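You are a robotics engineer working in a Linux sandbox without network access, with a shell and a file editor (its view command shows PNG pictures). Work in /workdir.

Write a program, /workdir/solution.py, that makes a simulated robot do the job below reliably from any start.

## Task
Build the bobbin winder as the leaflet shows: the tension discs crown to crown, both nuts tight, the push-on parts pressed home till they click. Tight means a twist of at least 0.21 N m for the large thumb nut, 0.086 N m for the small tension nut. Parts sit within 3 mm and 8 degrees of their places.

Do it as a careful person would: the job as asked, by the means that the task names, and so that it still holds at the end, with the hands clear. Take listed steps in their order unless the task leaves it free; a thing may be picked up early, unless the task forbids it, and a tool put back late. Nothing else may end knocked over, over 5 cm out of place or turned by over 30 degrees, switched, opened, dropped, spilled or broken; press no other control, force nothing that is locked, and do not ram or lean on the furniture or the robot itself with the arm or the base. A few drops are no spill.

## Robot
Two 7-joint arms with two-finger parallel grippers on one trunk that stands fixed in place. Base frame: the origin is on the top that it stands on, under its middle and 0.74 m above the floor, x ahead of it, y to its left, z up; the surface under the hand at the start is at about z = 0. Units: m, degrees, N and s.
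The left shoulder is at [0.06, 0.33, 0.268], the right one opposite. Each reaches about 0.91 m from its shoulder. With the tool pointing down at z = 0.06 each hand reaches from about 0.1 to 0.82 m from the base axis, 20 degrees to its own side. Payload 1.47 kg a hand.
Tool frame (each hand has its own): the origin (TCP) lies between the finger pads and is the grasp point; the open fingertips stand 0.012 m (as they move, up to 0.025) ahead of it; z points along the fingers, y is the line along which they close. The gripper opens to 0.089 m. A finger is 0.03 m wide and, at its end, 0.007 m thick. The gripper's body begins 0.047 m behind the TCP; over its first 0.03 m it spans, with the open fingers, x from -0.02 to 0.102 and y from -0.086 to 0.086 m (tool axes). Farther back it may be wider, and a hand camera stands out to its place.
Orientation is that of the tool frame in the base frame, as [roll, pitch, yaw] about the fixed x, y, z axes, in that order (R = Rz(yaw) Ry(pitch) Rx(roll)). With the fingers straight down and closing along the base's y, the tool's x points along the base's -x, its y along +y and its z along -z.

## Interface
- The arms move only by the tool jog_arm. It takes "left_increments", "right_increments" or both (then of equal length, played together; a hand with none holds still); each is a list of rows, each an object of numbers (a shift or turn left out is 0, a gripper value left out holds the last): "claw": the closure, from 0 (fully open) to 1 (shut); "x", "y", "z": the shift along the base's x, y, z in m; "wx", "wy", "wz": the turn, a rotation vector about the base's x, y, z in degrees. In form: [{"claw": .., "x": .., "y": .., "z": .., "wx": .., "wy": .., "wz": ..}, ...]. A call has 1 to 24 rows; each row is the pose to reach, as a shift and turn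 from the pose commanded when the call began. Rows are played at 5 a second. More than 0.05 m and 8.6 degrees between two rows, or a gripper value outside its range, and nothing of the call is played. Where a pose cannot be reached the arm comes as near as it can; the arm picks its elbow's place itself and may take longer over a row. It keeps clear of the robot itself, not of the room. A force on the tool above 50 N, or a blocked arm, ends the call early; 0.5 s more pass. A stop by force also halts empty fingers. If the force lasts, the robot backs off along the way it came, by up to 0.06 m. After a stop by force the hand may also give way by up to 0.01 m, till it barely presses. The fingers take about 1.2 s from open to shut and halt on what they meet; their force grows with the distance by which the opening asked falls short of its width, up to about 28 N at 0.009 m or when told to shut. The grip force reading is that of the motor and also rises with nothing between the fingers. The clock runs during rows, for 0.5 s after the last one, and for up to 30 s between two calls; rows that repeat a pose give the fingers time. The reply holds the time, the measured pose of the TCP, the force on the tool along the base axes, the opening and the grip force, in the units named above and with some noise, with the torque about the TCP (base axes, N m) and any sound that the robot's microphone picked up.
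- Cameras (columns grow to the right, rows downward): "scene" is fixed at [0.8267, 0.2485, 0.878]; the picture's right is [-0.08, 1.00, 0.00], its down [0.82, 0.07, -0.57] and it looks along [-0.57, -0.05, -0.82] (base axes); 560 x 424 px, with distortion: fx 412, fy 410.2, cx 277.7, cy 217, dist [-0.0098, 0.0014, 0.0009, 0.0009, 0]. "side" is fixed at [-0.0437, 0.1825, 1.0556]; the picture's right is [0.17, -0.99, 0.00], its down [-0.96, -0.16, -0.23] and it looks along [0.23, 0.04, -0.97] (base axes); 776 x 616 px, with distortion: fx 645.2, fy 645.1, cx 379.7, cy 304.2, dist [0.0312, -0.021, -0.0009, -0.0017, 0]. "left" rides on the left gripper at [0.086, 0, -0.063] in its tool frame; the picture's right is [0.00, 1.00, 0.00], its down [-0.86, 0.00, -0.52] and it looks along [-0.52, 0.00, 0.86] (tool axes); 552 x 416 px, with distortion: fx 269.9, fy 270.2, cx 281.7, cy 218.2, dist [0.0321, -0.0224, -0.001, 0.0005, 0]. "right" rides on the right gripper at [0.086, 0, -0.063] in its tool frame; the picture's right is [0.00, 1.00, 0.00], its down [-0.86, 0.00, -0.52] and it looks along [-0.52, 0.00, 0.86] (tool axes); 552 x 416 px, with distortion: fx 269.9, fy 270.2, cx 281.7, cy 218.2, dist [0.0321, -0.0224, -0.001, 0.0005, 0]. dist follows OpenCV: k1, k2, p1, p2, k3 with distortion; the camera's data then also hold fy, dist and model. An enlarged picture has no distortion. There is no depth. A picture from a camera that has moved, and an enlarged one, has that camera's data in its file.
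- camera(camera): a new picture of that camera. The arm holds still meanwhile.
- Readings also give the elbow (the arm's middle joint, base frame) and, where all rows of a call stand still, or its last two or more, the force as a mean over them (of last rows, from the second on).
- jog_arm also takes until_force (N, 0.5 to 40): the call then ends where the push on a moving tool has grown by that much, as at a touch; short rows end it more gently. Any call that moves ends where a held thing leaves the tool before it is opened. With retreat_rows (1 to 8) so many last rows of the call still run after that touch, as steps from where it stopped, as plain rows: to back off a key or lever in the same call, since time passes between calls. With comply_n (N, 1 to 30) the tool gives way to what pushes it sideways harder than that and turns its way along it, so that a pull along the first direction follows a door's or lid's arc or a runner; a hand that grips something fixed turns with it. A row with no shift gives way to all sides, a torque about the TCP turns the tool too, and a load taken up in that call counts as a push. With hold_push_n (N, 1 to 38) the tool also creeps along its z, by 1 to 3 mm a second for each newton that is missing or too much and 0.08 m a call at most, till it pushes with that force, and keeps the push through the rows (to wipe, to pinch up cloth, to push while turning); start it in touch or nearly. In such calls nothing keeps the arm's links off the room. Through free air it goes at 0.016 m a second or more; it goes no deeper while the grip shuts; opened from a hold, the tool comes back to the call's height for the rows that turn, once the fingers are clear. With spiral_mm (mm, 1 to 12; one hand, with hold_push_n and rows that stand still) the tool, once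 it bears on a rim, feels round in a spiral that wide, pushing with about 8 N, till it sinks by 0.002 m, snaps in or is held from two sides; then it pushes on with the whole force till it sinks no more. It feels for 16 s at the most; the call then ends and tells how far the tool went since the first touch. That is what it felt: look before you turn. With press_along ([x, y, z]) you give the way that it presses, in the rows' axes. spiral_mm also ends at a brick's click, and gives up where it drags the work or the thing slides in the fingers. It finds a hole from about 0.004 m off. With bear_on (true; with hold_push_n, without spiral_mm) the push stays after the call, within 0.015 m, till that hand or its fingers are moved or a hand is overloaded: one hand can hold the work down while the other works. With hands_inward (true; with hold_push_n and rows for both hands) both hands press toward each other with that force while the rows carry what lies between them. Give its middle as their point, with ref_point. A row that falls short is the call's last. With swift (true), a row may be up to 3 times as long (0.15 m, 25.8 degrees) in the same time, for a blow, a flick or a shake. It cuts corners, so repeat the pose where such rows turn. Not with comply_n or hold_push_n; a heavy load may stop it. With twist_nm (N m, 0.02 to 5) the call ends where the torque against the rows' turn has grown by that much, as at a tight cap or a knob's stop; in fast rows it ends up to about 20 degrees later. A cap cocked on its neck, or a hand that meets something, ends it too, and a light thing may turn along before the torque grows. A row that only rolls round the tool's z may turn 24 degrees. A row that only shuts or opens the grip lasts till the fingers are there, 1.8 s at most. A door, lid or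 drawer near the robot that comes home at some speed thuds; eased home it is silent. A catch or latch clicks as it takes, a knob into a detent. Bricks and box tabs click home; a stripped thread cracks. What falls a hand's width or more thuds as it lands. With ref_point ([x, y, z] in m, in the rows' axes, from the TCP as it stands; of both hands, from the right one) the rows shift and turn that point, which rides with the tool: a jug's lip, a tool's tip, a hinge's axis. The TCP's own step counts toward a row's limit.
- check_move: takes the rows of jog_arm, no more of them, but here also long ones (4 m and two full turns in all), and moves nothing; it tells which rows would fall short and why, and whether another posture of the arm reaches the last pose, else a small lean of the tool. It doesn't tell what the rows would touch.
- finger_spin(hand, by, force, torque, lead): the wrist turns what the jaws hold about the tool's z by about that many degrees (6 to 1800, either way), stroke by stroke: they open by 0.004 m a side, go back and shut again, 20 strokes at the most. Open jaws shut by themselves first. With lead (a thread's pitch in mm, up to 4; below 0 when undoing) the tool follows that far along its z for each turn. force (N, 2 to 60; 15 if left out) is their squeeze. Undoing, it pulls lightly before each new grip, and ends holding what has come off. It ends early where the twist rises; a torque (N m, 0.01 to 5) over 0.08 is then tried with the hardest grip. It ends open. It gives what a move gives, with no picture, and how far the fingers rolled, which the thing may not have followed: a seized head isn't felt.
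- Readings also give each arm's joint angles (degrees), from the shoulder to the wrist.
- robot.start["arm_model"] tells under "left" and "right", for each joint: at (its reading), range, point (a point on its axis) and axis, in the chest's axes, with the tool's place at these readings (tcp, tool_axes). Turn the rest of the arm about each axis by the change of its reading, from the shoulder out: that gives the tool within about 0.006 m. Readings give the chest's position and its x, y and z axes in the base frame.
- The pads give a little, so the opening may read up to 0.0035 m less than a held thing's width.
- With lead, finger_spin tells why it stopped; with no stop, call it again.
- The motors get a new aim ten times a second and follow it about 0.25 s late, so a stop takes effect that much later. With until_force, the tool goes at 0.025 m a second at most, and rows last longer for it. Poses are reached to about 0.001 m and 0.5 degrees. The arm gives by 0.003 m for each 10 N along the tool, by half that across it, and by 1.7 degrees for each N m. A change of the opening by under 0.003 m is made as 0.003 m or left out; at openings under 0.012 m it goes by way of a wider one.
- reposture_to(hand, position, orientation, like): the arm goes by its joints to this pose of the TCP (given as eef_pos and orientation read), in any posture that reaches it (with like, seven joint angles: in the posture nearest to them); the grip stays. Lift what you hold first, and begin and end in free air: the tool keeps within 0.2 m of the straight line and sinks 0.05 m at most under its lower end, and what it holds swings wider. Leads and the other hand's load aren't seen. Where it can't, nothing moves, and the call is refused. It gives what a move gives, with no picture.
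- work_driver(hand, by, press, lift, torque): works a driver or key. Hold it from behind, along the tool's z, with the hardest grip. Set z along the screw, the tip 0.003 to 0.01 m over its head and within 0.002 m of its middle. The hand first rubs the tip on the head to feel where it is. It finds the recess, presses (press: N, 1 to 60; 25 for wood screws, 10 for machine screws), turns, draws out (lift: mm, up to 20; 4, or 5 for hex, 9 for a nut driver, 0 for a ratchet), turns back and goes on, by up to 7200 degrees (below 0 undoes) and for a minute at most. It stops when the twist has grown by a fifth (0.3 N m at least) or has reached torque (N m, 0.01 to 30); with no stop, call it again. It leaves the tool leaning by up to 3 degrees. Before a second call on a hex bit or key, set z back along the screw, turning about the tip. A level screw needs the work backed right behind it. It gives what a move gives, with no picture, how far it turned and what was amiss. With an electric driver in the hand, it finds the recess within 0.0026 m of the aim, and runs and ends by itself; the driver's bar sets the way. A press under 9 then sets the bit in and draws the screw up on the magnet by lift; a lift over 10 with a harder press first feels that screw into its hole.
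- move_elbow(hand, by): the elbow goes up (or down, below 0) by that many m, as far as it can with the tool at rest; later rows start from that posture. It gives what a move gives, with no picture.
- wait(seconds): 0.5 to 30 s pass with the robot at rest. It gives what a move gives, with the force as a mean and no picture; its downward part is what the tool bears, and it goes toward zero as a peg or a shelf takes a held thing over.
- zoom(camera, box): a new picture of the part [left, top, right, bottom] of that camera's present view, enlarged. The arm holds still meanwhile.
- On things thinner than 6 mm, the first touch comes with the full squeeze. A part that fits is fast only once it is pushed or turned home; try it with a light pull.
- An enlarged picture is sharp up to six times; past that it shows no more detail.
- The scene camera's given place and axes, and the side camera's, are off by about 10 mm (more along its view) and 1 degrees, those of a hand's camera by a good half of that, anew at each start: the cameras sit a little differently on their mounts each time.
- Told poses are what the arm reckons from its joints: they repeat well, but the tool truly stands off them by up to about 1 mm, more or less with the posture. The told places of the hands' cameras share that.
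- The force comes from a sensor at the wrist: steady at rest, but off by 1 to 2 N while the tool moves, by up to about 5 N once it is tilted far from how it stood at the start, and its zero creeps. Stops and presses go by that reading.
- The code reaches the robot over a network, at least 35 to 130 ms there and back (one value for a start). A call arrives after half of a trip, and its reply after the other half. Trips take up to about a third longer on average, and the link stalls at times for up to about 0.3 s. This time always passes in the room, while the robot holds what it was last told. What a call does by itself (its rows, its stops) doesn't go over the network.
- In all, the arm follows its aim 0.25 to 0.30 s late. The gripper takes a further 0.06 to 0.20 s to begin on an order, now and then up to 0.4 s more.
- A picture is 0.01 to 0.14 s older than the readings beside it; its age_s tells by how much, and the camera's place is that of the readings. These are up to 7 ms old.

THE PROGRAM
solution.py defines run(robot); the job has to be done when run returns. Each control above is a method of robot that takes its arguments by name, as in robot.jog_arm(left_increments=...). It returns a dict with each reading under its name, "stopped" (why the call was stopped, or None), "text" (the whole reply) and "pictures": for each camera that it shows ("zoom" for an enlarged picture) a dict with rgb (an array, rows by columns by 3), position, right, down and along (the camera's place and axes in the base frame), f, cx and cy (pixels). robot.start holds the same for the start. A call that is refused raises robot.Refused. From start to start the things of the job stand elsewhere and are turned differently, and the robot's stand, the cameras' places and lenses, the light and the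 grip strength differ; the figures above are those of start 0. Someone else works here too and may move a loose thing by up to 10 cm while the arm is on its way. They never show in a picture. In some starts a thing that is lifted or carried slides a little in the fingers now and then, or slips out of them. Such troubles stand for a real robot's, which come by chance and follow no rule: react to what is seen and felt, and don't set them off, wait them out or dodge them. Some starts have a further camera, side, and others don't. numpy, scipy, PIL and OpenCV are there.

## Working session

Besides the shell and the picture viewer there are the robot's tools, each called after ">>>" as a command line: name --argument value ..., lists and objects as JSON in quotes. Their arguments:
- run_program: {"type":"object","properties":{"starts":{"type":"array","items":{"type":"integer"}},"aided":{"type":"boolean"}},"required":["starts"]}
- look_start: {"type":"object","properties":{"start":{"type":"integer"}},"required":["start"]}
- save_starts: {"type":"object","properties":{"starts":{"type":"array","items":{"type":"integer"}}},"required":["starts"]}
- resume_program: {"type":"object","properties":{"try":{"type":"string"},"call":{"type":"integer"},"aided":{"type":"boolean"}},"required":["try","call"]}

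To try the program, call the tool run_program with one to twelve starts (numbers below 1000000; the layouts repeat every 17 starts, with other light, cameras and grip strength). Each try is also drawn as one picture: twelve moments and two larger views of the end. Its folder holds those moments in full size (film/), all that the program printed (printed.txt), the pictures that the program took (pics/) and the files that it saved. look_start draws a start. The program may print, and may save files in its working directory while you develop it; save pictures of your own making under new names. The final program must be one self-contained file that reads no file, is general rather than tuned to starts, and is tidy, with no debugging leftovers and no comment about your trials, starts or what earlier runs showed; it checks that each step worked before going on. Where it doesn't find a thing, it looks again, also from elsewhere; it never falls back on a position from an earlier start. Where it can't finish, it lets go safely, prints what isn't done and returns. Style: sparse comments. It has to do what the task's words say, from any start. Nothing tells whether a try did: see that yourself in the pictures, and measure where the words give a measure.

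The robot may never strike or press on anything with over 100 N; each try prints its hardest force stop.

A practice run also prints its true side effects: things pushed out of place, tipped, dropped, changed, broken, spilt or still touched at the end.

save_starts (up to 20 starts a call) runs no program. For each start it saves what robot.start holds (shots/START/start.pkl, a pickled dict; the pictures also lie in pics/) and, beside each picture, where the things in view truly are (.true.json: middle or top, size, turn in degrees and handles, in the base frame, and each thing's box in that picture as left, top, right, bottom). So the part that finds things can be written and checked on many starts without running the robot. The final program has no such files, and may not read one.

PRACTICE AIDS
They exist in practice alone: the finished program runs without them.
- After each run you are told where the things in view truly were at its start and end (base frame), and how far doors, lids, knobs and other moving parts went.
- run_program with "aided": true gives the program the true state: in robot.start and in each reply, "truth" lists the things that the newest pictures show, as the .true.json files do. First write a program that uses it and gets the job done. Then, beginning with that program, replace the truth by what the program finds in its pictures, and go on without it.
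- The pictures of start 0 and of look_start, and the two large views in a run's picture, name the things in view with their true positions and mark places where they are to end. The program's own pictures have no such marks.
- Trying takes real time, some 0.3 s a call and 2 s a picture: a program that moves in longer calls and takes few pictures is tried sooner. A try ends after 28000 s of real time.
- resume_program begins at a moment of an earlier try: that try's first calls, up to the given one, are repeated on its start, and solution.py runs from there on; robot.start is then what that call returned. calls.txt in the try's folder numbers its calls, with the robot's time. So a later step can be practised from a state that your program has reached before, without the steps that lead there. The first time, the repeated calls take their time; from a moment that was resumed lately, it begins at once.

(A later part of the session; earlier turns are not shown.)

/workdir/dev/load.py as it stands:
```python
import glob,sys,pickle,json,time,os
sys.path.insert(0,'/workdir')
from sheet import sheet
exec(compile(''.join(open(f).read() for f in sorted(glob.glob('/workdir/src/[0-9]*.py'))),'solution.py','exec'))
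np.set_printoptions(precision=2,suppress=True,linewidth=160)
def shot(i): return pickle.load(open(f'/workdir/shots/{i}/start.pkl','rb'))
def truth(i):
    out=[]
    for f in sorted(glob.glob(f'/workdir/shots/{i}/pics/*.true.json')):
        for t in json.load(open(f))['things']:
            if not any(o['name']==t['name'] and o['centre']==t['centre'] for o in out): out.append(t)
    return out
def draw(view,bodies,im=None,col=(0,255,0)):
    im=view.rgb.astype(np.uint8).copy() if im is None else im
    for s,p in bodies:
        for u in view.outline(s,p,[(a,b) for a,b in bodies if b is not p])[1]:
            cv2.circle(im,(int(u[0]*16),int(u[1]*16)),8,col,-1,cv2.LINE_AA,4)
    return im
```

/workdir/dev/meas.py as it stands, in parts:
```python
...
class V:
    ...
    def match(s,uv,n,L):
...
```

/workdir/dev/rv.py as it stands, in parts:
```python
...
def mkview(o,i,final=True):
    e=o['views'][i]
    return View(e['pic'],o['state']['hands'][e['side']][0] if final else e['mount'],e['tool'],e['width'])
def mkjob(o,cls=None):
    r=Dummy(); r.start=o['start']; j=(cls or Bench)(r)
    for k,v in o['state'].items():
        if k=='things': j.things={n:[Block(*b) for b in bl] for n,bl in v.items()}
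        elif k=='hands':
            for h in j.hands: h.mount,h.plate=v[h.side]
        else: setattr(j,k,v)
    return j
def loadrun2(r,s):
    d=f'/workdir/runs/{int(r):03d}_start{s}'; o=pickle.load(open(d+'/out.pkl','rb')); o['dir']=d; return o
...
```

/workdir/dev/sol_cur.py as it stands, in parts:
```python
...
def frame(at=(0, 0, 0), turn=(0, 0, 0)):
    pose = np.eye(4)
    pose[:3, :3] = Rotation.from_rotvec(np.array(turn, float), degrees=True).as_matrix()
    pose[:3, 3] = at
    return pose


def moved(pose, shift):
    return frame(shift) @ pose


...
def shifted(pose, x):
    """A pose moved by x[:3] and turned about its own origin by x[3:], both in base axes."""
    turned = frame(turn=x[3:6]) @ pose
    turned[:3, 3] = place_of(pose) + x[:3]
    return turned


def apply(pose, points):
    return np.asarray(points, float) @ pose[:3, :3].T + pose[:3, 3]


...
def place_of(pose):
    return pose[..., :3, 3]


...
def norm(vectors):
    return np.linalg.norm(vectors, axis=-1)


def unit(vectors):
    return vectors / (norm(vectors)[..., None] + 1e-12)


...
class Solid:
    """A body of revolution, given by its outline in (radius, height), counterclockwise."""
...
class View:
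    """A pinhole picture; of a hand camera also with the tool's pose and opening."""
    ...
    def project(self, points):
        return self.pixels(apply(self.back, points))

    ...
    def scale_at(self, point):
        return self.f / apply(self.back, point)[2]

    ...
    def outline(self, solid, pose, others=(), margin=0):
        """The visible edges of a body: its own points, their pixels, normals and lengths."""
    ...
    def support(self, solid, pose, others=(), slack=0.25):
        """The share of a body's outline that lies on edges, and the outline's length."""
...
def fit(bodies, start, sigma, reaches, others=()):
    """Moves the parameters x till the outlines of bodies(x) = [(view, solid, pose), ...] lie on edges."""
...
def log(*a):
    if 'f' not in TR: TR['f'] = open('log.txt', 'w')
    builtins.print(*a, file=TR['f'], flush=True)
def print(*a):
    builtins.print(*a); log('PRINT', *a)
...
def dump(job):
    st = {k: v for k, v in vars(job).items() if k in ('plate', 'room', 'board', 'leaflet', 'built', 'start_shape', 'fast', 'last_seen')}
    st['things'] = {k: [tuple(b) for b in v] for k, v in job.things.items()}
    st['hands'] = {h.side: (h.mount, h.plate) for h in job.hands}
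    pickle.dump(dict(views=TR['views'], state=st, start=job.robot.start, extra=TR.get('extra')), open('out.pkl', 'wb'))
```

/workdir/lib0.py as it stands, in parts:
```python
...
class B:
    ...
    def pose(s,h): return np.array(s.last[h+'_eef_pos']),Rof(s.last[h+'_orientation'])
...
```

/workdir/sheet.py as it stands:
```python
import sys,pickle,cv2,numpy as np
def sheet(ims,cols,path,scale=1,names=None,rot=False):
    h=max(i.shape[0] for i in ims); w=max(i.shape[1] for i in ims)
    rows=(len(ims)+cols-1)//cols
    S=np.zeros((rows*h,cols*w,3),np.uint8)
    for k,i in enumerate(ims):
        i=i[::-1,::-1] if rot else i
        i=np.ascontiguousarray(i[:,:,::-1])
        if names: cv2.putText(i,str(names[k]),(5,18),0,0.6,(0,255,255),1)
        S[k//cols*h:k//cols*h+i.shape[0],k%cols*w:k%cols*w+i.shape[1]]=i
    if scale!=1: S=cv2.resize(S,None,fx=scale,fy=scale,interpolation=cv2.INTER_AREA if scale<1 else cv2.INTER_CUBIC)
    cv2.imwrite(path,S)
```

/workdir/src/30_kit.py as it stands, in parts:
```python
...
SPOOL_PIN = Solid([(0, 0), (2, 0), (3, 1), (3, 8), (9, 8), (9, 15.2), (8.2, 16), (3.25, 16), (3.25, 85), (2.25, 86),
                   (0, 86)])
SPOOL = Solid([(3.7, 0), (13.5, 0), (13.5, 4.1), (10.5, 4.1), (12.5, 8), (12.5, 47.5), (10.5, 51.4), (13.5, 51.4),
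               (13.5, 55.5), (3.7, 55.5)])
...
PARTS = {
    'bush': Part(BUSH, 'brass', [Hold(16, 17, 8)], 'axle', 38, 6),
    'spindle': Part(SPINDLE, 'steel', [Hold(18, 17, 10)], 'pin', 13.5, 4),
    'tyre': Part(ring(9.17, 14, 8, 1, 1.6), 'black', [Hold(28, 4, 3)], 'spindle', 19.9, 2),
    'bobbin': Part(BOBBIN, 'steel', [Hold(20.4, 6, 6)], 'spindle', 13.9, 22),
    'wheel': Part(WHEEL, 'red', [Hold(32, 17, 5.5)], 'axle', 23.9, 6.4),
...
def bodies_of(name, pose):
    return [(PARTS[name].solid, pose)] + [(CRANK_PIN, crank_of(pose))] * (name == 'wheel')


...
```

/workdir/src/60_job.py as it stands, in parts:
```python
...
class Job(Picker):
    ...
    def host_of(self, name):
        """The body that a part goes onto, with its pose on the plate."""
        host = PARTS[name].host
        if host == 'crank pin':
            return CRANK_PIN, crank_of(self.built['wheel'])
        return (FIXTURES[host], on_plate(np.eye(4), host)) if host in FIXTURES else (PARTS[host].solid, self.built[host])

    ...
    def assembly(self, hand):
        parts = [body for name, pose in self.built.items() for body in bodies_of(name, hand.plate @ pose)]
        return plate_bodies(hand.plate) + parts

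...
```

View /workdir/runs/029_start28/film.png

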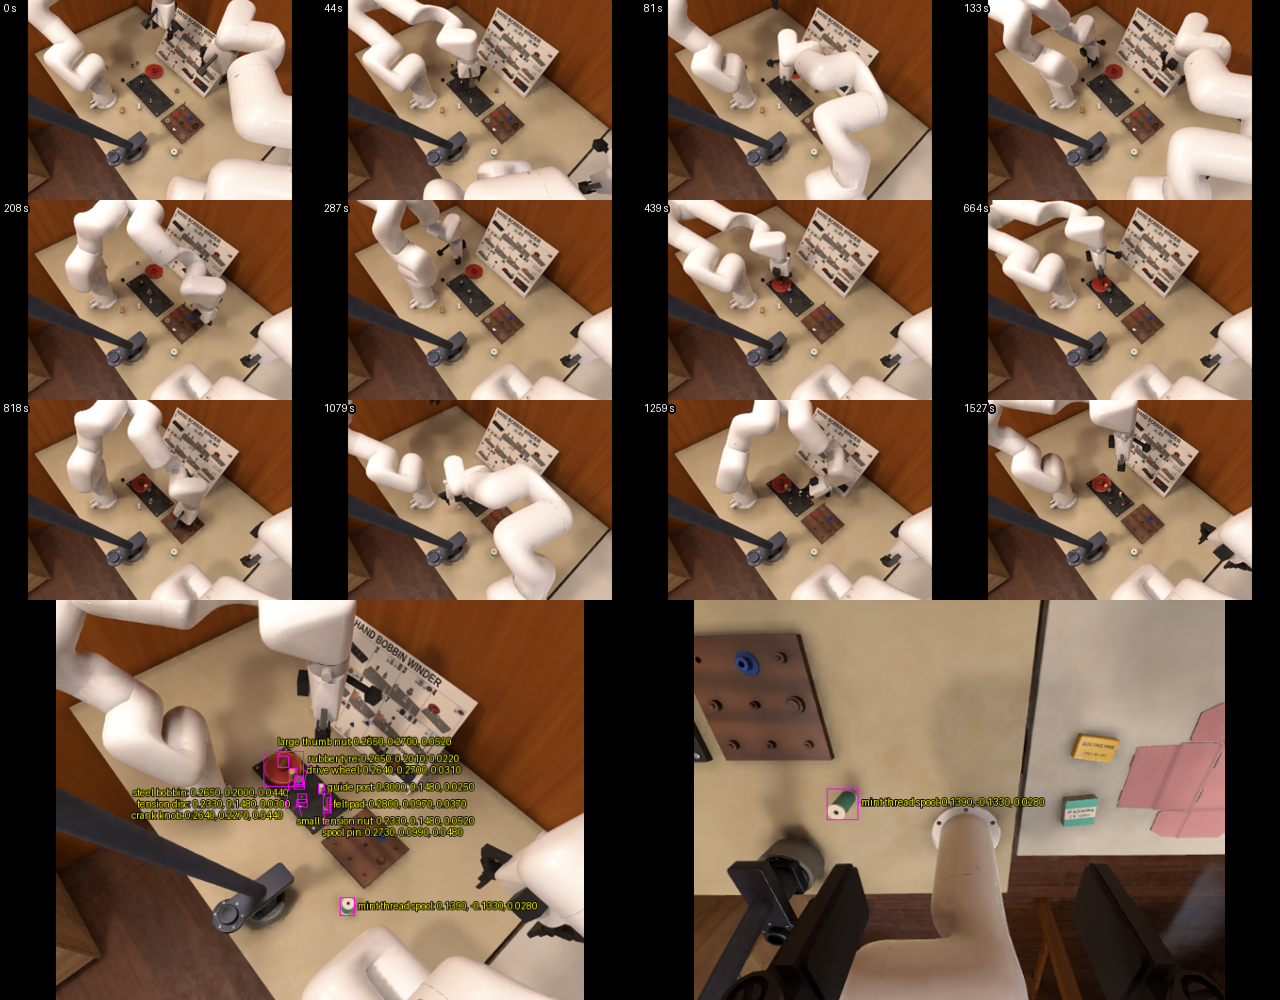

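```bash
cd /workdir/dev && cat show.py rv.py && python3 show.py 29 28 3 0.8 177 181 182; grep -h "HOME \(felt\|spool \[\|stopper\)" ../runs/024_*/log.txt ../runs/029_*/log.txt ../runs/023_*/log.txt | paste - - - | cut -c1-200
```

```text
from rv import *
# show.py run start cols scale idx...
o=loadrun2(sys.argv[1],sys.argv[2]); ids=[int(a) for a in sys.argv[5:]]
sheet([np.asarray(o['views'][i]['pic']['rgb']) for i in ids],int(sys.argv[3]),'/workdir/v/a.png',float(sys.argv[4]),[f"{i} {o['views'][i]['tag']} {o['views'][i]['fn']}" for i in ids])
from load import *
import glob
class Dummy:
    class Refused(Exception): pass
def loadrun(r):
    d=sorted(glob.glob(f'/workdir/runs/{int(r):03d}_*'))[0]
    o=pickle.load(open(d+'/out.pkl','rb')); o['dir']=d
    return o
def mkview(o,i,final=True):
    e=o['views'][i]
    return View(e['pic'],o['state']['hands'][e['side']][0] if final else e['mount'],e['tool'],e['width'])
def mkjob(o,cls=None):
    r=Dummy(); r.start=o['start']; j=(cls or Bench)(r)
    for k,v in o['state'].items():
        if k=='things': j.things={n:[Block(*b) for b in bl] for n,bl in v.items()}
        elif k=='hands':
            for h in j.hands: h.mount,h.plate=v[h.side]
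        else: setattr(j,k,v)
    return j
def loadrun2(r,s):
    d=f'/workdir/runs/{int(r):03d}_start{s}'; o=pickle.load(open(d+'/out.pkl','rb')); o['dir']=d; return o
SURVEY={s:(9 if s in (0,2,4,8) else 7 if s==3 else 10) for s in range(17)}
NAMES={'axle bush':'bush','drive wheel':'wheel','flat washer':'washer','bobbin spindle':'spindle','steel bobbin':'bobbin','tension disc':'disc','tension spring':'spring','felt pad':'felt','mint thread spool':'spool','large thumb nut':'large nut','crank knob':'knob','rubber tyre':'tyre','small tension nut':'small nut','guide post':'guide post','spool pin':'spool pin','spool stopper':'stopper'}
def tname(t):
    n=NAMES.get(t['name'],t['name'])
    return n if n!='disc' else 'lower disc' if t['tilt']<90 else 'upper disc'
def truths(o,upto=None):
    T={}
    for e in o['views'][:upto]:
        for t in e['truth']: T[tname(t)]=t
    return T
import re
def job_at(r,s,i):
    """The job as it stood at view i of a run."""
    o=loadrun2(r,s); j=mkjob(o,Job); e=o['views'][i]
    j.built=dict(e['built']); j.sightings=[{n:Guess(50,1,p)} for n,p in e['loose'].items()]
    for line in open(o['dir']+'/log.txt'):
        if line.startswith(f'  view {i} '): break
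        m=re.search(r'reposture_to hand:(\w+) like:(\[.*?\])',line)
        if m: j.hands[m[1]=='right'].joints=np.radians(eval(m[2]))
    for k,h in enumerate(j.hands):
        if 'joints' in e: h.joints=e['joints'][k]
        h.pose=h.aim=h.tools(h.joints[None])[0]
    h=j.busy=j.hands[e['side']=='right']; h.width=e['width']
    if e['held']: h.held,h.held_width=e['held'],e['width']; j.set_grip(h,e['grip'])
    j.sort_out()
    return o,j,h
HOME felt [ 0.04 -0.47] 0.77 47	HOME spool [-0.19  0.05] 0.98 41	HOME stopper [-0.42 -0.63] 0.80 42
HOME felt [-0.02 -0.65] 0.84 47	HOME spool [-0.37  0.54] 0.81 36	HOME stopper [-0.29  0.01] 0.75 44
HOME felt [-0.4   0.84] 0.91 47	HOME spool [0.08 0.5 ] 0.76 47	HOME stopper [ 0.37 -0.02] 0.81 45
HOME felt [-0.2  -1.14] 0.84 48	HOME spool [0.33 0.2 ] 0.63 39	HOME stopper [-0.19 -0.99] 0.74 48
HOME felt [-0.26  0.29] 0.86 45	HOME spool [-0.26 -0.18] 0.89 47	HOME stopper [0.48 0.36] 0.81 47
HOME felt [0.61 0.63] 0.97 47	HOME spool [ 1.32 -0.3 ] 0.97 37	HOME stopper [0.29 0.42] 0.65 47
HOME felt [0.11 0.18] 0.93 45	HOME spool [-1.98  0.36] 0.66 43	HOME stopper [ 0.64 -0.57] 0.85 44
HOME felt [-0.92 -0.08] 0.65 48	HOME spool [ 0.88 -0.88] 0.67 42	HOME stopper [ 0.79 -0.62] 0.65 44
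HOME felt [ 0.51 -0.07] 0.87 47	HOME spool [-0.23  0.55] 0.98 45	HOME stopper [-0.99  0.06] 0.79 44
HOME felt [-0.7  -2.85] 0.69 48	HOME spool [0.06 0.24] 0.70 45	HOME stopper [ 0.6  -0.01] 0.57 44
HOME felt [0.13 0.02] 0.98 44	HOME spool [ 0.2  -0.18] 0.75 47	HOME stopper [ 0.04 -0.07] 0.69 44
HOME felt [0.71 0.19] 0.55 45	HOME spool [1.42 0.34] 0.65 48	HOME stopper [ 0.01 -0.84] 0.78 44
HOME felt [-0.25  0.04] 0.95 47	HOME spool [ 0.07 -0.12] 0.90 47	HOME stopper [ 0.14 -0.49] 0.84 44
HOME felt [ 3.04 -2.82] 0.70 41	HOME felt [ 0.29 -1.02] 0.50 48	HOME spool [-0.16  0.04] 0.77 44
HOME stopper [-0.43 -0.5 ] 0.57 47	HOME felt [-0.4  -0.17] 0.78 47	HOME spool [-0.33 -0.  ] 0.79 47
HOME stopper [0.46 0.24] 0.76 44	HOME felt [-0.61 -0.14] 0.98 119	HOME spool [-0.69 -0.96] 0.71 161
HOME stopper [-0.85 -1.32] 0.80 47	HOME felt [-0.87  0.32] 0.93 109	HOME spool [-0.69  0.29] 0.89 150
HOME stopper [-0.63  0.9 ] 0.65 45	HOME felt [0.77 1.95] 0.86 116	HOME felt [3.38 2.17] 0.75 111
HOME spool [4.35 1.43] 0.88 157	HOME stopper [2.9  1.94] 0.43 44	HOME stopper [0.78 2.15] 0.34 45
HOME stopper [0.45 2.14] 0.37 45	HOME stopper [2.9 0.7] 0.39 42	HOME stopper [4.17 0.43] 0.94 41
HOME felt [-0.45  0.02] 0.70 100	HOME spool [-0.18  0.17] 0.94 144	HOME stopper [-0.27  0.44] 0.67 42
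HOME felt [-0.07 -0.35] 0.86 104	HOME spool [-0.13 -0.24] 0.83 153	HOME stopper [ 0.04 -0.14] 0.74 45
HOME felt [0.02 0.11] 0.73 113	HOME spool [ 0.   -0.46] 0.78 156	HOME stopper [-0.35  0.07] 0.69 47
```

View /workdir/v/a.png

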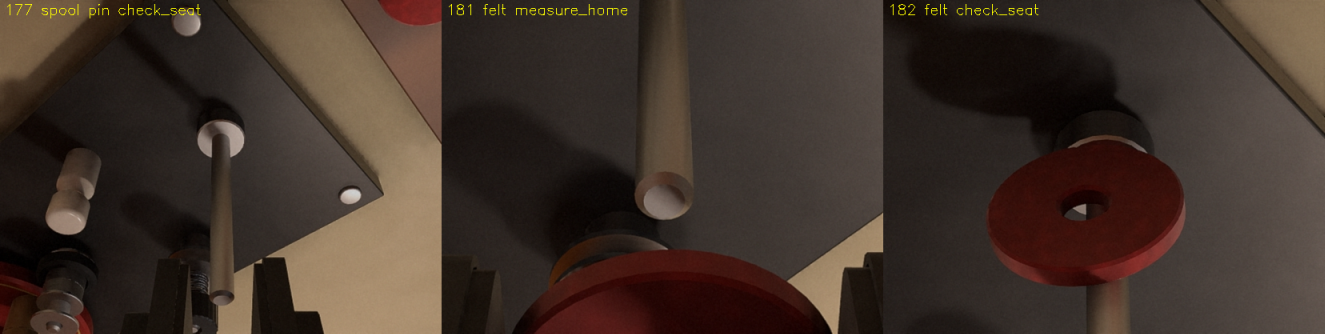

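```bash
cd /workdir/dev && cat load.py | head -40; cat > t_tip.py <<'EOF'
from rv import *
o=loadrun2(29,28); e=o['views'][181]; v=mkview(o,181); plate=o['state']['hands'][e['side']][1]
host=plate@e['built']['spool pin']; held=bodies_of('felt',v.tool@e['grip'])
others=held+[(SPOOL,host@frame(20*Z))]
d=unit((v.eye-place_of(host))*[1,1,0]); print(d, v.eye-apply(host,86*Z))
def at(x): return shifted(host,np.r_[0,0,0,np.degrees([-x[1],x[0],0])/86])
for s in np.arange(-5,5.1,.5):
    print(s,[ '%.2f'%v.support(SPOOL_PIN,at(s*d+k*np.cross(Z,d)),others)[0] for k in (-.6,-.3,0,.3,.6)])
import cv2
ims=[]
for x in ((0,0),(3.04,-2.82)):
    im=np.ascontiguousarray(np.clip(v.rgb*1.8,0,255).astype(np.uint8))
    for p in v.outline(SPOOL_PIN,at(x),others)[1]: cv2.circle(im,tuple(int(a) for a in p),1,(0,255,0),-1)
    ims.append(im)
sheet(ims,2,'/workdir/v/a.png',1.2)
EOF
python3 t_tip.py
```

```text
import glob,sys,pickle,json,time,os
sys.path.insert(0,'/workdir')
from sheet import sheet
exec(compile(''.join(open(f).read() for f in sorted(glob.glob('/workdir/src/[0-9]*.py'))),'solution.py','exec'))
np.set_printoptions(precision=2,suppress=True,linewidth=160)
def shot(i): return pickle.load(open(f'/workdir/shots/{i}/start.pkl','rb'))
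def truth(i):
    out=[]
    for f in sorted(glob.glob(f'/workdir/shots/{i}/pics/*.true.json')):
        for t in json.load(open(f))['things']:
            if not any(o['name']==t['name'] and o['centre']==t['centre'] for o in out): out.append(t)
    return out
def draw(view,bodies,im=None,col=(0,255,0)):
    im=view.rgb.astype(np.uint8).copy() if im is None else im
    for s,p in bodies:
        for u in view.outline(s,p,[(a,b) for a,b in bodies if b is not p])[1]:
            cv2.circle(im,(int(u[0]*16),int(u[1]*16)),8,col,-1,cv2.LINE_AA,4)
    return im
[ 0.73 -0.68  0.  ] [ 63.72 -59.96 116.15]
-5.0 ['0.13', '0.31', '0.28', '0.27', '0.17']
-4.5 ['0.20', '0.25', '0.27', '0.31', '0.21']
-4.0 ['0.09', '0.32', '0.24', '0.38', '0.17']
-3.5 ['0.11', '0.32', '0.24', '0.28', '0.16']
-3.0 ['0.25', '0.27', '0.35', '0.26', '0.17']
-2.5 ['0.22', '0.33', '0.36', '0.29', '0.16']
-2.0 ['0.27', '0.40', '0.50', '0.33', '0.18']
-1.5 ['0.21', '0.39', '0.55', '0.38', '0.15']
-1.0 ['0.24', '0.34', '0.58', '0.39', '0.24']
-0.5 ['0.31', '0.33', '0.88', '0.47', '0.21']
0.0 ['0.22', '0.21', '0.65', '0.36', '0.25']
0.5 ['0.17', '0.25', '0.64', '0.23', '0.14']
1.0 ['0.14', '0.16', '0.60', '0.12', '0.19']
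1.5 ['0.23', '0.19', '0.66', '0.06', '0.14']
2.0 ['0.16', '0.12', '0.62', '0.09', '0.11']
2.5 ['0.18', '0.17', '0.59', '0.10', '0.06']
3.0 ['0.20', '0.15', '0.65', '0.10', '0.09']
3.5 ['0.16', '0.16', '0.69', '0.06', '0.10']
4.0 ['0.22', '0.17', '0.68', '0.08', '0.05']
4.5 ['0.17', '0.10', '0.65', '0.06', '0.06']
5.0 ['0.16', '0.12', '0.65', '0.09', '0.06']
```

View /workdir/v/a.png

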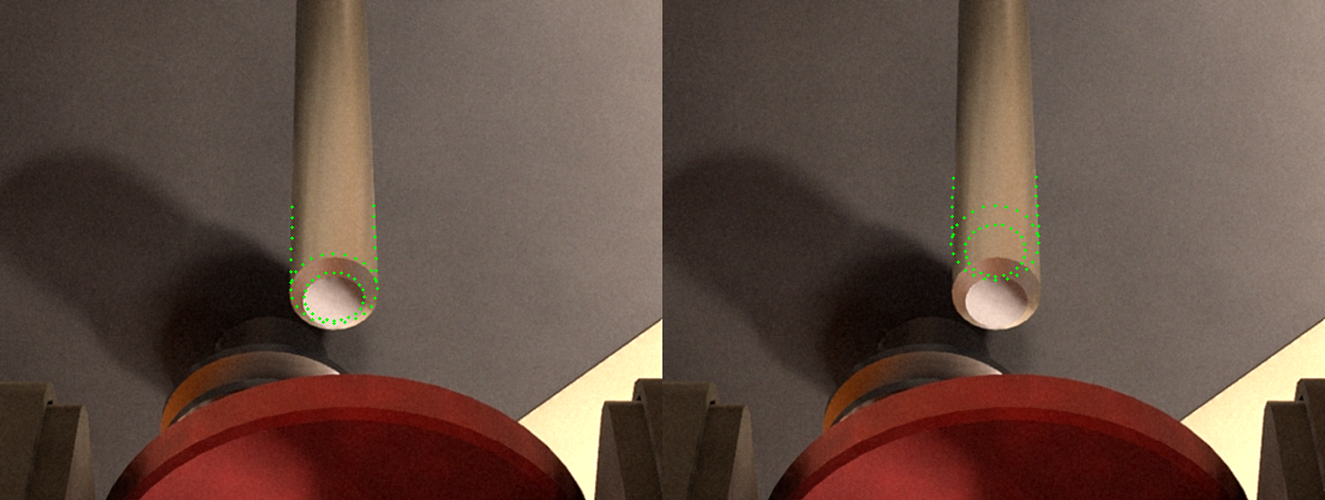

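```bash
cd /workdir/dev && nproc && cat > t_home.py <<'EOF'
from rv import *
from multiprocessing import Pool
def cases(r,s):
    o=loadrun2(r,s); j=mkjob(o,Job); out=[]
    for i,e in enumerate(o['views']):
        if e['fn']!='measure_home' or e['span']>50: continue
        name=e['held']; j.built=dict(e['built']); hand=j.hands[e['side']=='right']; v=mkview(o,i)
        solid,host=j.host_of(name); host=hand.plate@host
        others=[b for b in j.assembly(hand) if not np.allclose(b[1],host)]+bodies_of(name,v.tool@e['grip'])
        lean=PARTS[name].host=='spool pin'
        if lean: others.append((SPOOL,host@frame(20*Z)))
        out.append((r,s,i,name,v,solid,host,others,lean))
    return out
def solve(c):
    r,s,i,name,view,solid,host,others,may_lean=c
    reach=6 if may_lean else 3
    def host_at(x):
        if may_lean: return shifted(host,np.r_[0,0,0,np.degrees([-x[1],x[0],0])/solid.height])
        return moved(host,(*x,0))
    def merit(x,slack=.25): return view.support(solid,host_at(x),others,slack)[0]-.09*norm(x)/reach
    def refine(st): return fit(lambda x:[(view,solid,host_at(x))],st,[1.5,1.5],[1.2,.7,.4,.3],others)
    t=time.process_time()
    starts=sorted(np.mgrid[-reach:reach+1.,-reach:reach+1.].reshape(2,-1).T,key=lambda x:-merit(x,.7))
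    a=max(map(refine,starts[:4]),key=merit); t1=time.process_time()
    starts=sorted(np.mgrid[-reach:reach+.1:.5,-reach:reach+.1:.5].reshape(2,-1).T,key=lambda x:-merit(x,.4))
    b=max((fit(lambda x:[(view,solid,host_at(x))],st,[1.5,1.5],[.6,.4,.3],others) for st in starts[:6]),key=merit); t2=time.process_time()
    return f'{r} {s} {i} {name}: old {a} {merit(a):.2f} new {b} {merit(b):.2f} len {view.support(solid,host_at(b),others)[1]:.0f} t {t1-t:.1f} {t2-t1:.1f}', norm(a-b), norm(b), merit(b), name
def job(rs): return [solve(c) for c in cases(*rs)]
if __name__=='__main__':
    RS=[(24,s) for s in (17,19,22,24,25,26,27,29,30,33)]+[(29,s) for s in (18,20,21,23,28,31,32,38)]
    with Pool(4) as p: res=sum(p.map(job,RS),[])
    print(len(res))
    for l,d,n,m,name in res:
        if (d>.35 or n>1.6) and m>.3: print(l)
    for nm in PARTS: print(nm, np.round(np.percentile([m for l,d,n,m,name in res if name==nm],[0,25,50,100]),2), np.round(np.percentile([n for l,d,n,m,name in res if name==nm and m>.4] or [0],[50,100]),2))
EOF
OMP_NUM_THREADS=1 timeout 560 python3 t_home.py
```

```text
2
282
24 22 345 spring: old [-1.26  0.98] 0.75 new [-1.27  0.98] 0.75 len 63 t 0.2 0.6
24 24 130 felt: old [-0.2  -1.14] 0.83 new [-0.11  0.62] 0.70 len 44 t 0.9 2.9
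24 24 135 spool: old [0.33 0.2 ] 0.62 new [0.52 1.2 ] 0.63 len 40 t 1.1 4.0
24 26 154 guide post: old [-0.32 -0.25] 0.78 new [ 0.18 -0.05] 0.81 len 26 t 0.1 0.4
24 27 197 spool: old [-1.98  0.36] 0.63 new [-1.98  0.35] 0.62 len 44 t 1.1 4.0
24 33 142 felt: old [-0.7  -2.85] 0.65 new [-0.7  -2.84] 0.66 len 48 t 0.8 2.7
29 20 121 knob: old [3.   0.46] 0.78 new [2.8  0.25] 0.54 len 6 t 0.2 0.4
29 20 177 spool: old [1.42 0.34] 0.62 new [ 0.75 -1.25] 0.65 len 45 t 1.0 3.5
29 23 92 bush: old [0.24 0.18] 0.81 new [-0.04  0.99] 0.81 len 74 t 0.1 0.3
29 23 179 spool pin: old [0.17 0.17] 0.77 new [-0.19 -0.58] 0.68 len 26 t 0.1 0.4
29 28 176 spool pin: old [0.28 0.12] 0.67 new [ 0.16 -0.32] 0.67 len 26 t 0.1 0.4
29 28 181 felt: old [ 3.04 -2.82] 0.64 new [ 1.05 -0.97] 0.63 len 41 t 0.8 2.8
29 32 83 large nut: old [0.17 0.29] 0.66 new [0.38 0.63] 0.67 len 48 t 0.2 0.7
29 32 100 upper disc: old [-0.46 -0.03] 0.81 new [ 0.06 -0.15] 0.82 len 81 t 0.2 0.7
bush [0.68 0.79 0.82 0.93] [0.35 0.99]
spindle [0.66 0.83 0.86 0.95] [0.38 0.63]
tyre [0.72 0.81 0.83 0.87] [0.43 0.73]
bobbin [0.81 0.88 0.91 0.95] [0.44 0.62]
wheel [0.   0.   0.   0.86] [0.46 0.46]
washer [0.73 0.78 0.82 0.86] [0.4  0.96]
large nut [0.51 0.67 0.73 0.85] [0.29 1.1 ]
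knob [-0.01  0.67  0.87  0.97] [0.63 2.81]
lower disc [0.84 0.88 0.9  0.94] [0.25 0.65]
upper disc [0.78 0.8  0.84 0.94] [0.28 0.65]
spring [0.75 0.82 0.89 0.96] [0.25 1.6 ]
small nut [0.83 0.85 0.87 0.91] [0.31 0.84]
guide post [0.7  0.78 0.81 1.  ] [0.41 0.94]
spool pin [0.63 0.78 0.89 0.99] [0.34 0.79]
felt [0.48 0.69 0.8  0.98] [0.64 2.92]
spool [0.62 0.67 0.76 0.98] [0.5  2.01]
stopper [0.54 0.68 0.75 0.84] [0.63 1.01]
```

```bash
cd /workdir/dev && cat > t_tip2.py <<'EOF'
from t_home import *
RS=[(24,s) for s in (17,19,22,24,25,26,27,29,30,33)]+[(29,s) for s in (18,20,23,28,31,32)]
if not os.path.exists('data/tips.pkl'):
    C=[c for rs in RS for c in cases(*rs) if c[-1]]
    pickle.dump([(r,s,i,name,dict(rgb=v.rgb.astype(np.uint8),f=v.f,cx=v.centre[0],cy=v.centre[1],position=place_of(v.pose)/1000,right=v.pose[:3,0],down=v.pose[:3,1],along=v.pose[:3,2]),host,[(o.outline,p) for o,p in others]) for r,s,i,name,v,solid,host,others,lean in C],open('data/tips.pkl','wb'))
D=pickle.load(open('data/tips.pkl','rb'))
ims=[];lab=[]
for r,s,i,name,pic,host,others in D:
    v=View(pic); u=v.project(apply(host,86*Z)); k=v.scale_at(apply(host,86*Z))
    im=cv2.getRectSubPix(v.rgb,(int(16*k),int(16*k)),tuple(u)); im=cv2.resize(im,(160,160)); im=np.clip(im*200/np.percentile(im,98),0,255).astype(np.uint8)
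    ims.append(im); lab.append(f'{s} {name}')
sheet(ims,9,'/workdir/v/a.png',1,lab)
EOF
OMP_NUM_THREADS=1 timeout 500 python3 t_tip2.py
```

```text
(no output)
```

View /workdir/v/a.png

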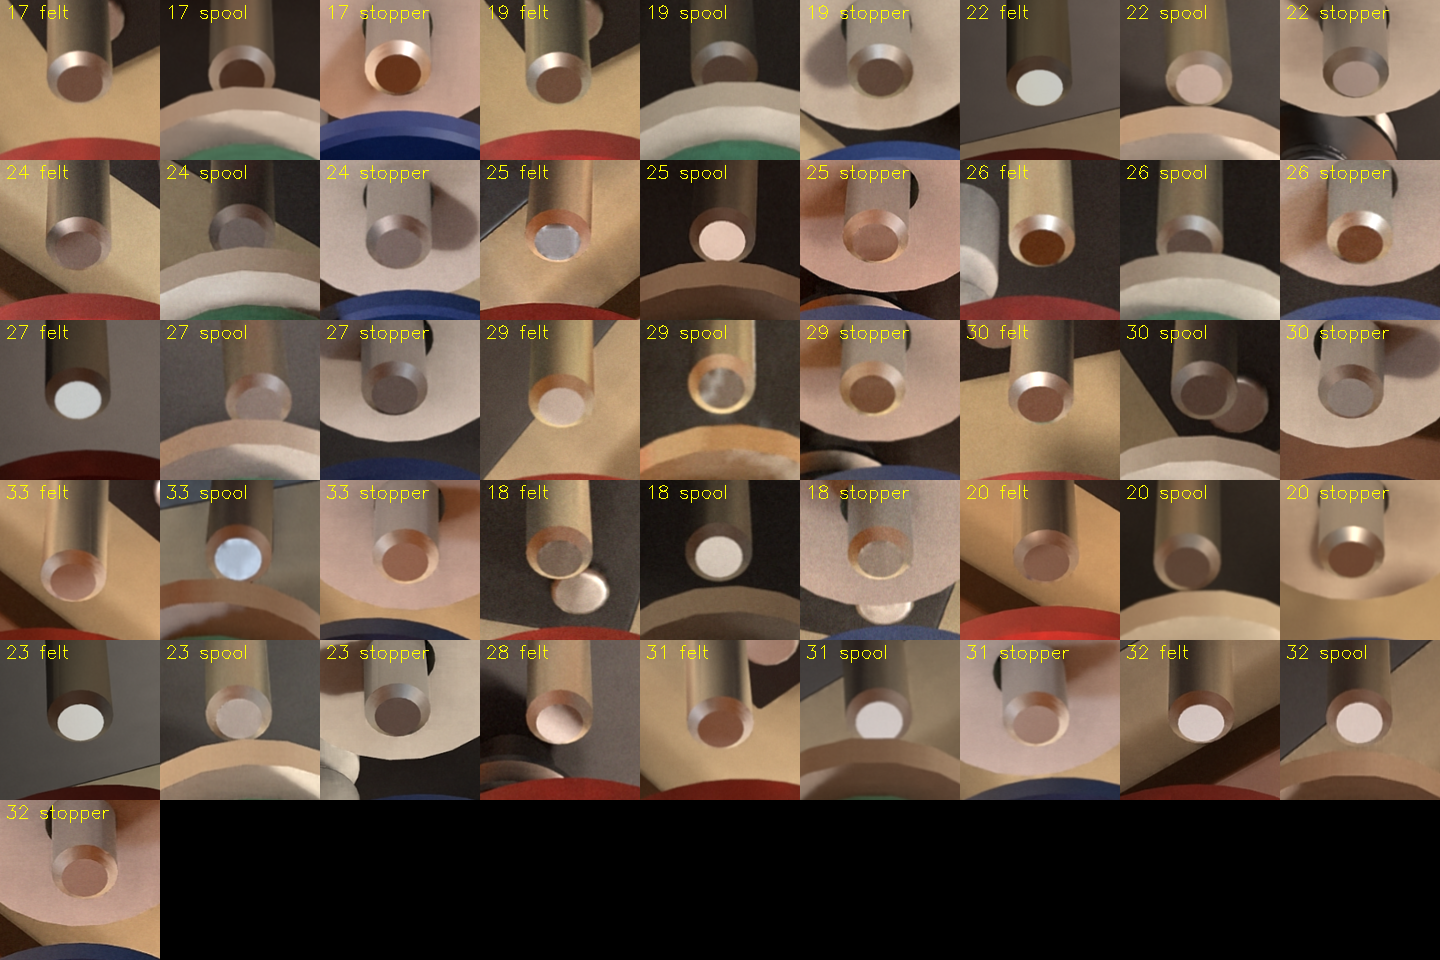

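```bash
cd /workdir/dev && cat > t_tip3.py <<'EOF'
from load import *
from multiprocessing import Pool
D=pickle.load(open('data/tips.pkl','rb'))
CONE=Solid([(0,85),(3.25,85),(2.25,86),(0,86)])
FLAT=Solid([(0,85.98),(2.25,85.98),(2.25,86),(0,86)])
STUB=Solid([(0,82),(3.25,82),(3.25,85),(2.25,86),(0,86)])
def one(k):
    r,s,i,name,pic,host,others=D[k]; view=View(pic); rng=np.random.default_rng(k)
    others=[(Solid(o),p) for o,p in others[-2:-1]]
    out={}
    for tag,solids in (('cone',[CONE]),('both',[CONE,FLAT])):
        res=[]
        for off in [np.zeros(2)]+list(rng.uniform(-3,3,(2,2))):
            def at(x): return shifted(host,np.r_[0,0,0,np.degrees([-(x+off)[1],(x+off)[0],0])/86])
            def merit(x,slack=.25): return np.mean([view.support(b,at(x),others,slack)[0] for b in solids])-.09*norm(x)/6
            def bodies(x):
                p=at(x); return [(view,b,p) for b in solids]
            starts=sorted(np.mgrid[-6:7.,-6:7.].reshape(2,-1).T,key=lambda x:-merit(x,.7))
            xs=sorted([fit(bodies,st,[1.5,1.5],[1.2,.7,.4,.3],others) for st in starts[:5]],key=lambda x:-merit(x))
            rival=max([merit(x) for x in xs if norm(x-xs[0])>.5],default=0)
            res.append((xs[0]+off,merit(xs[0]),rival))
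        out[tag]=f"{res[0][0]} m {res[0][1]:.2f} rival {max(r[2] for r in res):.2f} spread {max(norm(r[0]-res[0][0]) for r in res):.2f}"
    return f'{s} {name:8s} '+' | '.join(out.values())
with Pool(2) as p: print('\n'.join(p.map(one,range(len(D)))))
EOF
OMP_NUM_THREADS=1 timeout 560 python3 t_tip3.py
```

```text
17 felt     [ 0.04 -0.44] m 0.74 rival 0.33 spread 0.01 | [ 0.09 -0.51] m 0.74 rival 0.34 spread 0.00
17 spool    [-0.2   0.05] m 0.95 rival 0.49 spread 0.01 | [-0.19  0.08] m 0.98 rival 0.59 spread 0.00
17 stopper  [-0.42 -0.65] m 0.79 rival 0.28 spread 0.00 | [-0.42 -0.64] m 0.87 rival 0.62 spread 0.00
19 felt     [ 0.01 -0.62] m 0.82 rival 0.35 spread 0.01 | [ 0.04 -0.67] m 0.83 rival 0.31 spread 0.01
19 spool    [-0.35  0.63] m 0.91 rival 0.45 spread 0.01 | [-0.31  0.62] m 0.86 rival 0.66 spread 0.01
19 stopper  [-0.31  0.05] m 0.83 rival 0.37 spread 0.00 | [-0.3   0.04] m 0.89 rival 0.34 spread 0.00
22 felt     [-0.38  0.89] m 0.80 rival 0.33 spread 0.01 | [-0.4   0.86] m 0.87 rival 0.29 spread 0.01
22 spool    [0.16 0.42] m 0.95 rival 0.45 spread 0.03 | [0.17 0.43] m 0.97 rival 0.71 spread 0.01
22 stopper  [ 0.37 -0.05] m 0.91 rival 0.41 spread 0.12 | [ 0.42 -0.17] m 0.86 rival 0.23 spread 0.14
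24 felt     [-0.25 -1.13] m 0.71 rival 0.47 spread 0.01 | [-0.23 -1.15] m 0.66 rival 0.41 spread 0.00
24 spool    [0.2  0.24] m 0.76 rival 0.40 spread 0.00 | [0.22 0.22] m 0.73 rival 0.47 spread 0.00
24 stopper  [-0.26 -0.91] m 0.79 rival 0.39 spread 0.02 | [-0.21 -0.9 ] m 0.68 rival 0.56 spread 0.01
25 felt     [-0.23  0.28] m 0.77 rival 0.34 spread 0.01 | [-0.24  0.26] m 0.84 rival 0.31 spread 0.01
25 spool    [-0.2  -0.12] m 0.87 rival 0.41 spread 0.01 | [-0.2  -0.12] m 0.93 rival 0.55 spread 0.00
25 stopper  [0.45 0.3 ] m 0.76 rival 0.29 spread 0.00 | [0.44 0.33] m 0.76 rival 0.29 spread 0.00
26 felt     [0.58 0.65] m 0.89 rival 0.40 spread 0.13 | [0.65 0.69] m 0.94 rival 0.37 spread 0.01
26 spool    [ 1.36 -0.4 ] m 0.88 rival 0.48 spread 0.01 | [4.16 0.02] m 0.65 rival 0.57 spread 2.79
26 stopper  [0.25 0.36] m 0.70 rival 0.38 spread 0.01 | [0.23 0.39] m 0.76 rival 0.30 spread 0.00
27 felt     [0.07 0.2 ] m 0.86 rival 0.29 spread 0.05 | [0.06 0.18] m 0.91 rival 0.27 spread 0.01
27 spool    [-2.05  0.3 ] m 0.66 rival 0.34 spread 0.01 | [-2.05  0.31] m 0.52 rival 0.53 spread 0.02
27 stopper  [ 0.58 -0.59] m 0.81 rival 0.31 spread 0.02 | [ 0.59 -0.61] m 0.77 rival 0.32 spread 0.00
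29 felt     [-0.8   0.06] m 0.71 rival 0.18 spread 0.01 | [-0.79  0.03] m 0.70 rival 0.23 spread 0.01
29 spool    [ 1.05 -0.77] m 0.78 rival 0.50 spread 0.04 | [ 1.02 -0.8 ] m 0.90 rival 0.63 spread 0.00
29 stopper  [ 0.77 -0.64] m 0.64 rival 0.35 spread 0.00 | [ 0.78 -0.63] m 0.81 rival 0.37 spread 0.00
30 felt     [ 0.51 -0.06] m 0.87 rival 0.37 spread 0.01 | [ 0.54 -0.08] m 0.88 rival 0.31 spread 0.00
30 spool    [-0.22  0.57] m 0.94 rival 0.42 spread 0.01 | [-0.25  0.58] m 0.90 rival 0.52 spread 0.00
30 stopper  [-0.97  0.09] m 0.86 rival 0.41 spread 0.01 | [-0.97  0.1 ] m 0.80 rival 0.30 spread 0.00
33 felt     [-0.75 -2.65] m 0.87 rival 0.34 spread 0.06 | [-0.79 -2.75] m 0.82 rival 0.35 spread 0.02
33 spool    [0.06 0.25] m 0.70 rival 0.31 spread 0.01 | [0.05 0.24] m 0.83 rival 0.44 spread 0.00
33 stopper  [ 0.59 -0.1 ] m 0.77 rival 0.33 spread 0.01 | [ 0.59 -0.13] m 0.80 rival 0.24 spread 0.02
18 felt     [ 0.15 -0.03] m 0.93 rival 0.52 spread 0.05 | [ 0.14 -0.06] m 0.92 rival 0.43 spread 0.00
18 spool    [ 0.32 -0.05] m 0.92 rival 0.59 spread 0.06 | [ 0.37 -0.09] m 0.96 rival 0.65 spread 0.01
18 stopper  [ 0.05 -0.09] m 0.75 rival 0.42 spread 0.00 | [ 0.06 -0.1 ] m 0.74 rival 0.35 spread 0.00
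20 felt     [0.69 0.19] m 0.68 rival 0.30 spread 0.01 | [0.72 0.17] m 0.73 rival 0.49 spread 0.00
20 spool    [1.43 0.3 ] m 0.66 rival 0.40 spread 0.01 | [3.07 5.06] m 0.55 rival 0.66 spread 5.07
20 stopper  [-0.   -0.83] m 0.77 rival 0.39 spread 0.01 | [ 0.06 -0.84] m 0.81 rival 0.33 spread 0.00
23 felt     [-0.26  0.04] m 0.85 rival 0.32 spread 0.04 | [-0.28  0.02] m 0.91 rival 0.30 spread 0.01
23 spool    [ 0.18 -0.1 ] m 0.84 rival 0.44 spread 0.01 | [ 0.17 -0.09] m 0.82 rival 0.54 spread 0.00
23 stopper  [ 0.11 -0.5 ] m 0.85 rival 0.40 spread 0.01 | [ 0.12 -0.52] m 0.85 rival 0.30 spread 0.00
28 felt     [-0.38  0.3 ] m 0.66 rival 0.36 spread 0.24 | [-0.17  0.25] m 0.71 rival 0.60 spread 0.01
31 felt     [ 0.18 -1.02] m 0.67 rival 0.31 spread 0.01 | [ 0.19 -1.06] m 0.74 rival 0.36 spread 0.01
31 spool    [-0.16 -0.01] m 0.77 rival 0.41 spread 0.01 | [-0.17  0.02] m 0.83 rival 0.46 spread 0.01
31 stopper  [-0.27 -0.55] m 0.74 rival 0.26 spread 0.02 | [-0.29 -0.56] m 0.79 rival 0.30 spread 0.01
32 felt     [-0.34 -0.18] m 0.89 rival 0.41 spread 0.00 | [-0.35 -0.18] m 0.92 rival 0.36 spread 0.01
32 spool    [-0.29  0.03] m 0.73 rival 0.30 spread 0.01 | [-0.3   0.03] m 0.87 rival 0.66 spread 0.00
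32 stopper  [0.48 0.28] m 0.85 rival 0.32 spread 0.01 | [0.47 0.26] m 0.87 rival 0.30 spread 0.00
```

```bash
cd /workdir/dev && cat > t_f.py <<'EOF'
import re,glob,numpy as np,collections
R=collections.defaultdict(list)
for d in sorted(glob.glob('/workdir/runs/02[349]_*')+glob.glob('/workdir/runs/01[89]_*')):
    rows=[]
    try: f=open(d+'/log.txt')
    except: continue
    for l in f:
        m=re.match(r'\s+ease h (\S+) off \[(.*?)\] F \[(.*?)\]',l)
        if m: rows.append((float(m[1]),*map(float,m[3].split())))
        m=re.match(r'(EASED|PRESSED) ([a-z ]+) h (\S+)(?: way (\S+) lift (\S+))?',l)
        if m:
            if m[1]=='EASED' and rows:
                a=np.array(rows); way=float(m[4]); h=float(m[3])
                top=a[a[:,0]>way-1.2,3].max(initial=0); up=a[(a[:,0]<=way-1.2)&(a[:,0]>way-4),3].max(initial=0); mid=a[(a[:,0]<=way-4)&(a[:,0]>2),3].max(initial=0)
                R[m[2]].append((top,up,mid,np.hypot(a[:,1],a[:,2]).max(),h<way-3,d[-11:]))
            rows=[]
for n,v in R.items():
    ok=np.array([x[:4] for x in v if x[4]] or [[0]*4])
    print(f'{n:11s} n={len(ok)}','entry',np.sort(ok[:,0])[-5:],'upper',np.sort(ok[:,1])[-4:],'mid',np.sort(ok[:,2])[-4:],'side',np.sort(ok[:,3])[-2:].round(),'fail',[x[5] for x in v if not x[4]][:5] if 'nut' not in n else '')
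EOF
python3 t_f.py
```

```text
bush        n=35 entry [0.5 0.5 0.7 1.6 5.2] upper [1.4 1.6 2.  2.9] mid [ 1.6  1.9  2.9 13.8] side [7. 9.] fail []
spindle     n=34 entry [0.3 0.3 0.4 0.4 0.5] upper [0.8 1.2 1.9 2.3] mid [0.5 0.6 0.7 1.2] side [4. 5.] fail []
tyre        n=34 entry [0.3 0.7 0.7 0.7 2. ] upper [5.  5.  5.2 7.7] mid [1.5 1.6 1.6 2.7] side [ 8. 14.] fail []
bobbin      n=34 entry [0.5 0.5 0.6 0.6 0.9] upper [ 0.6  0.6  1.7 12. ] mid [0.6 0.6 1.1 2.1] side [3. 4.] fail []
wheel       n=32 entry [0.3 0.4 0.4 0.5 6.9] upper [ 8.1  9.   9.5 11.3] mid [29.3 32.6 33.1 33.4] side [4. 8.] fail ['/018_start4', '/018_start4', '/018_start4', '/018_start4', '/018_start4']
washer      n=29 entry [0.4 0.4 0.7 2.5 6.6] upper [ 0.9  1.8  5.5 12.4] mid [ 0.5  1.1  6.5 17.6] side [4. 9.] fail []
large nut   n=29 entry [0.5 0.5 0.6 2.7 2.9] upper [5.6 7.5 8.4 8.9] mid [1.  1.5 2.2 2.6] side [4. 4.] fail 
knob        n=28 entry [0.5 0.5 0.6 0.8 0.9] upper [4.7 5.1 5.9 6.2] mid [ 8.2  9.2  9.6 13.7] side [4. 5.] fail []
lower disc  n=28 entry [0.4 0.4 0.5 0.7 2.5] upper [0.3 0.4 0.9 6.2] mid [ 4.5  5.9  5.9 10.6] side [4. 6.] fail []
upper disc  n=28 entry [0.7 0.9 2.5 3.1 3.7] upper [0.6 0.7 2.2 2.3] mid [ 5.6  6.1  6.7 12.8] side [4. 5.] fail []
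spring      n=28 entry [0.4 0.4 0.5 0.5 0.9] upper [ 0.4  0.7  2.3 10.2] mid [ 0.6  2.6 12.8 13.7] side [4. 7.] fail []
small nut   n=28 entry [0.4 0.4 0.6 0.8 0.9] upper [0.5 0.5 0.5 4. ] mid [0.3 0.4 0.5 0.6] side [2. 4.] fail 
guide post  n=26 entry [0.5 0.6 0.8 2.1 4.4] upper [6.2 6.4 6.7 6.9] mid [ 0.5  0.7  1.4 11.3] side [5. 5.] fail []
spool pin   n=25 entry [3.9 5.2 5.3 5.5 6.4] upper [18.6 19.2 19.5 22. ] mid [21.2 21.4 21.5 24.2] side [5. 5.] fail []
felt        n=26 entry [ 0.9  2.2  5.5 14.8 15.6] upper [ 0.4  4.2 17.8 20.8] mid [ 0.7  1.7 25.9 32. ] side [3. 3.] fail []
spool       n=24 entry [0.4 0.6 0.6 0.7 0.7] upper [0.4 0.5 0.6 0.6] mid [0.4 0.5 0.7 7.4] side [2. 2.] fail ['/018_start6', '/018_start6']
stopper     n=24 entry [0.4 0.4 0.4 0.6 1. ] upper [3.7 4.3 4.4 5.8] mid [20.1 21.  21.7 22.1] side [3. 3.] fail ['023_start13', '023_start13', '023_start13', '023_start13']
```

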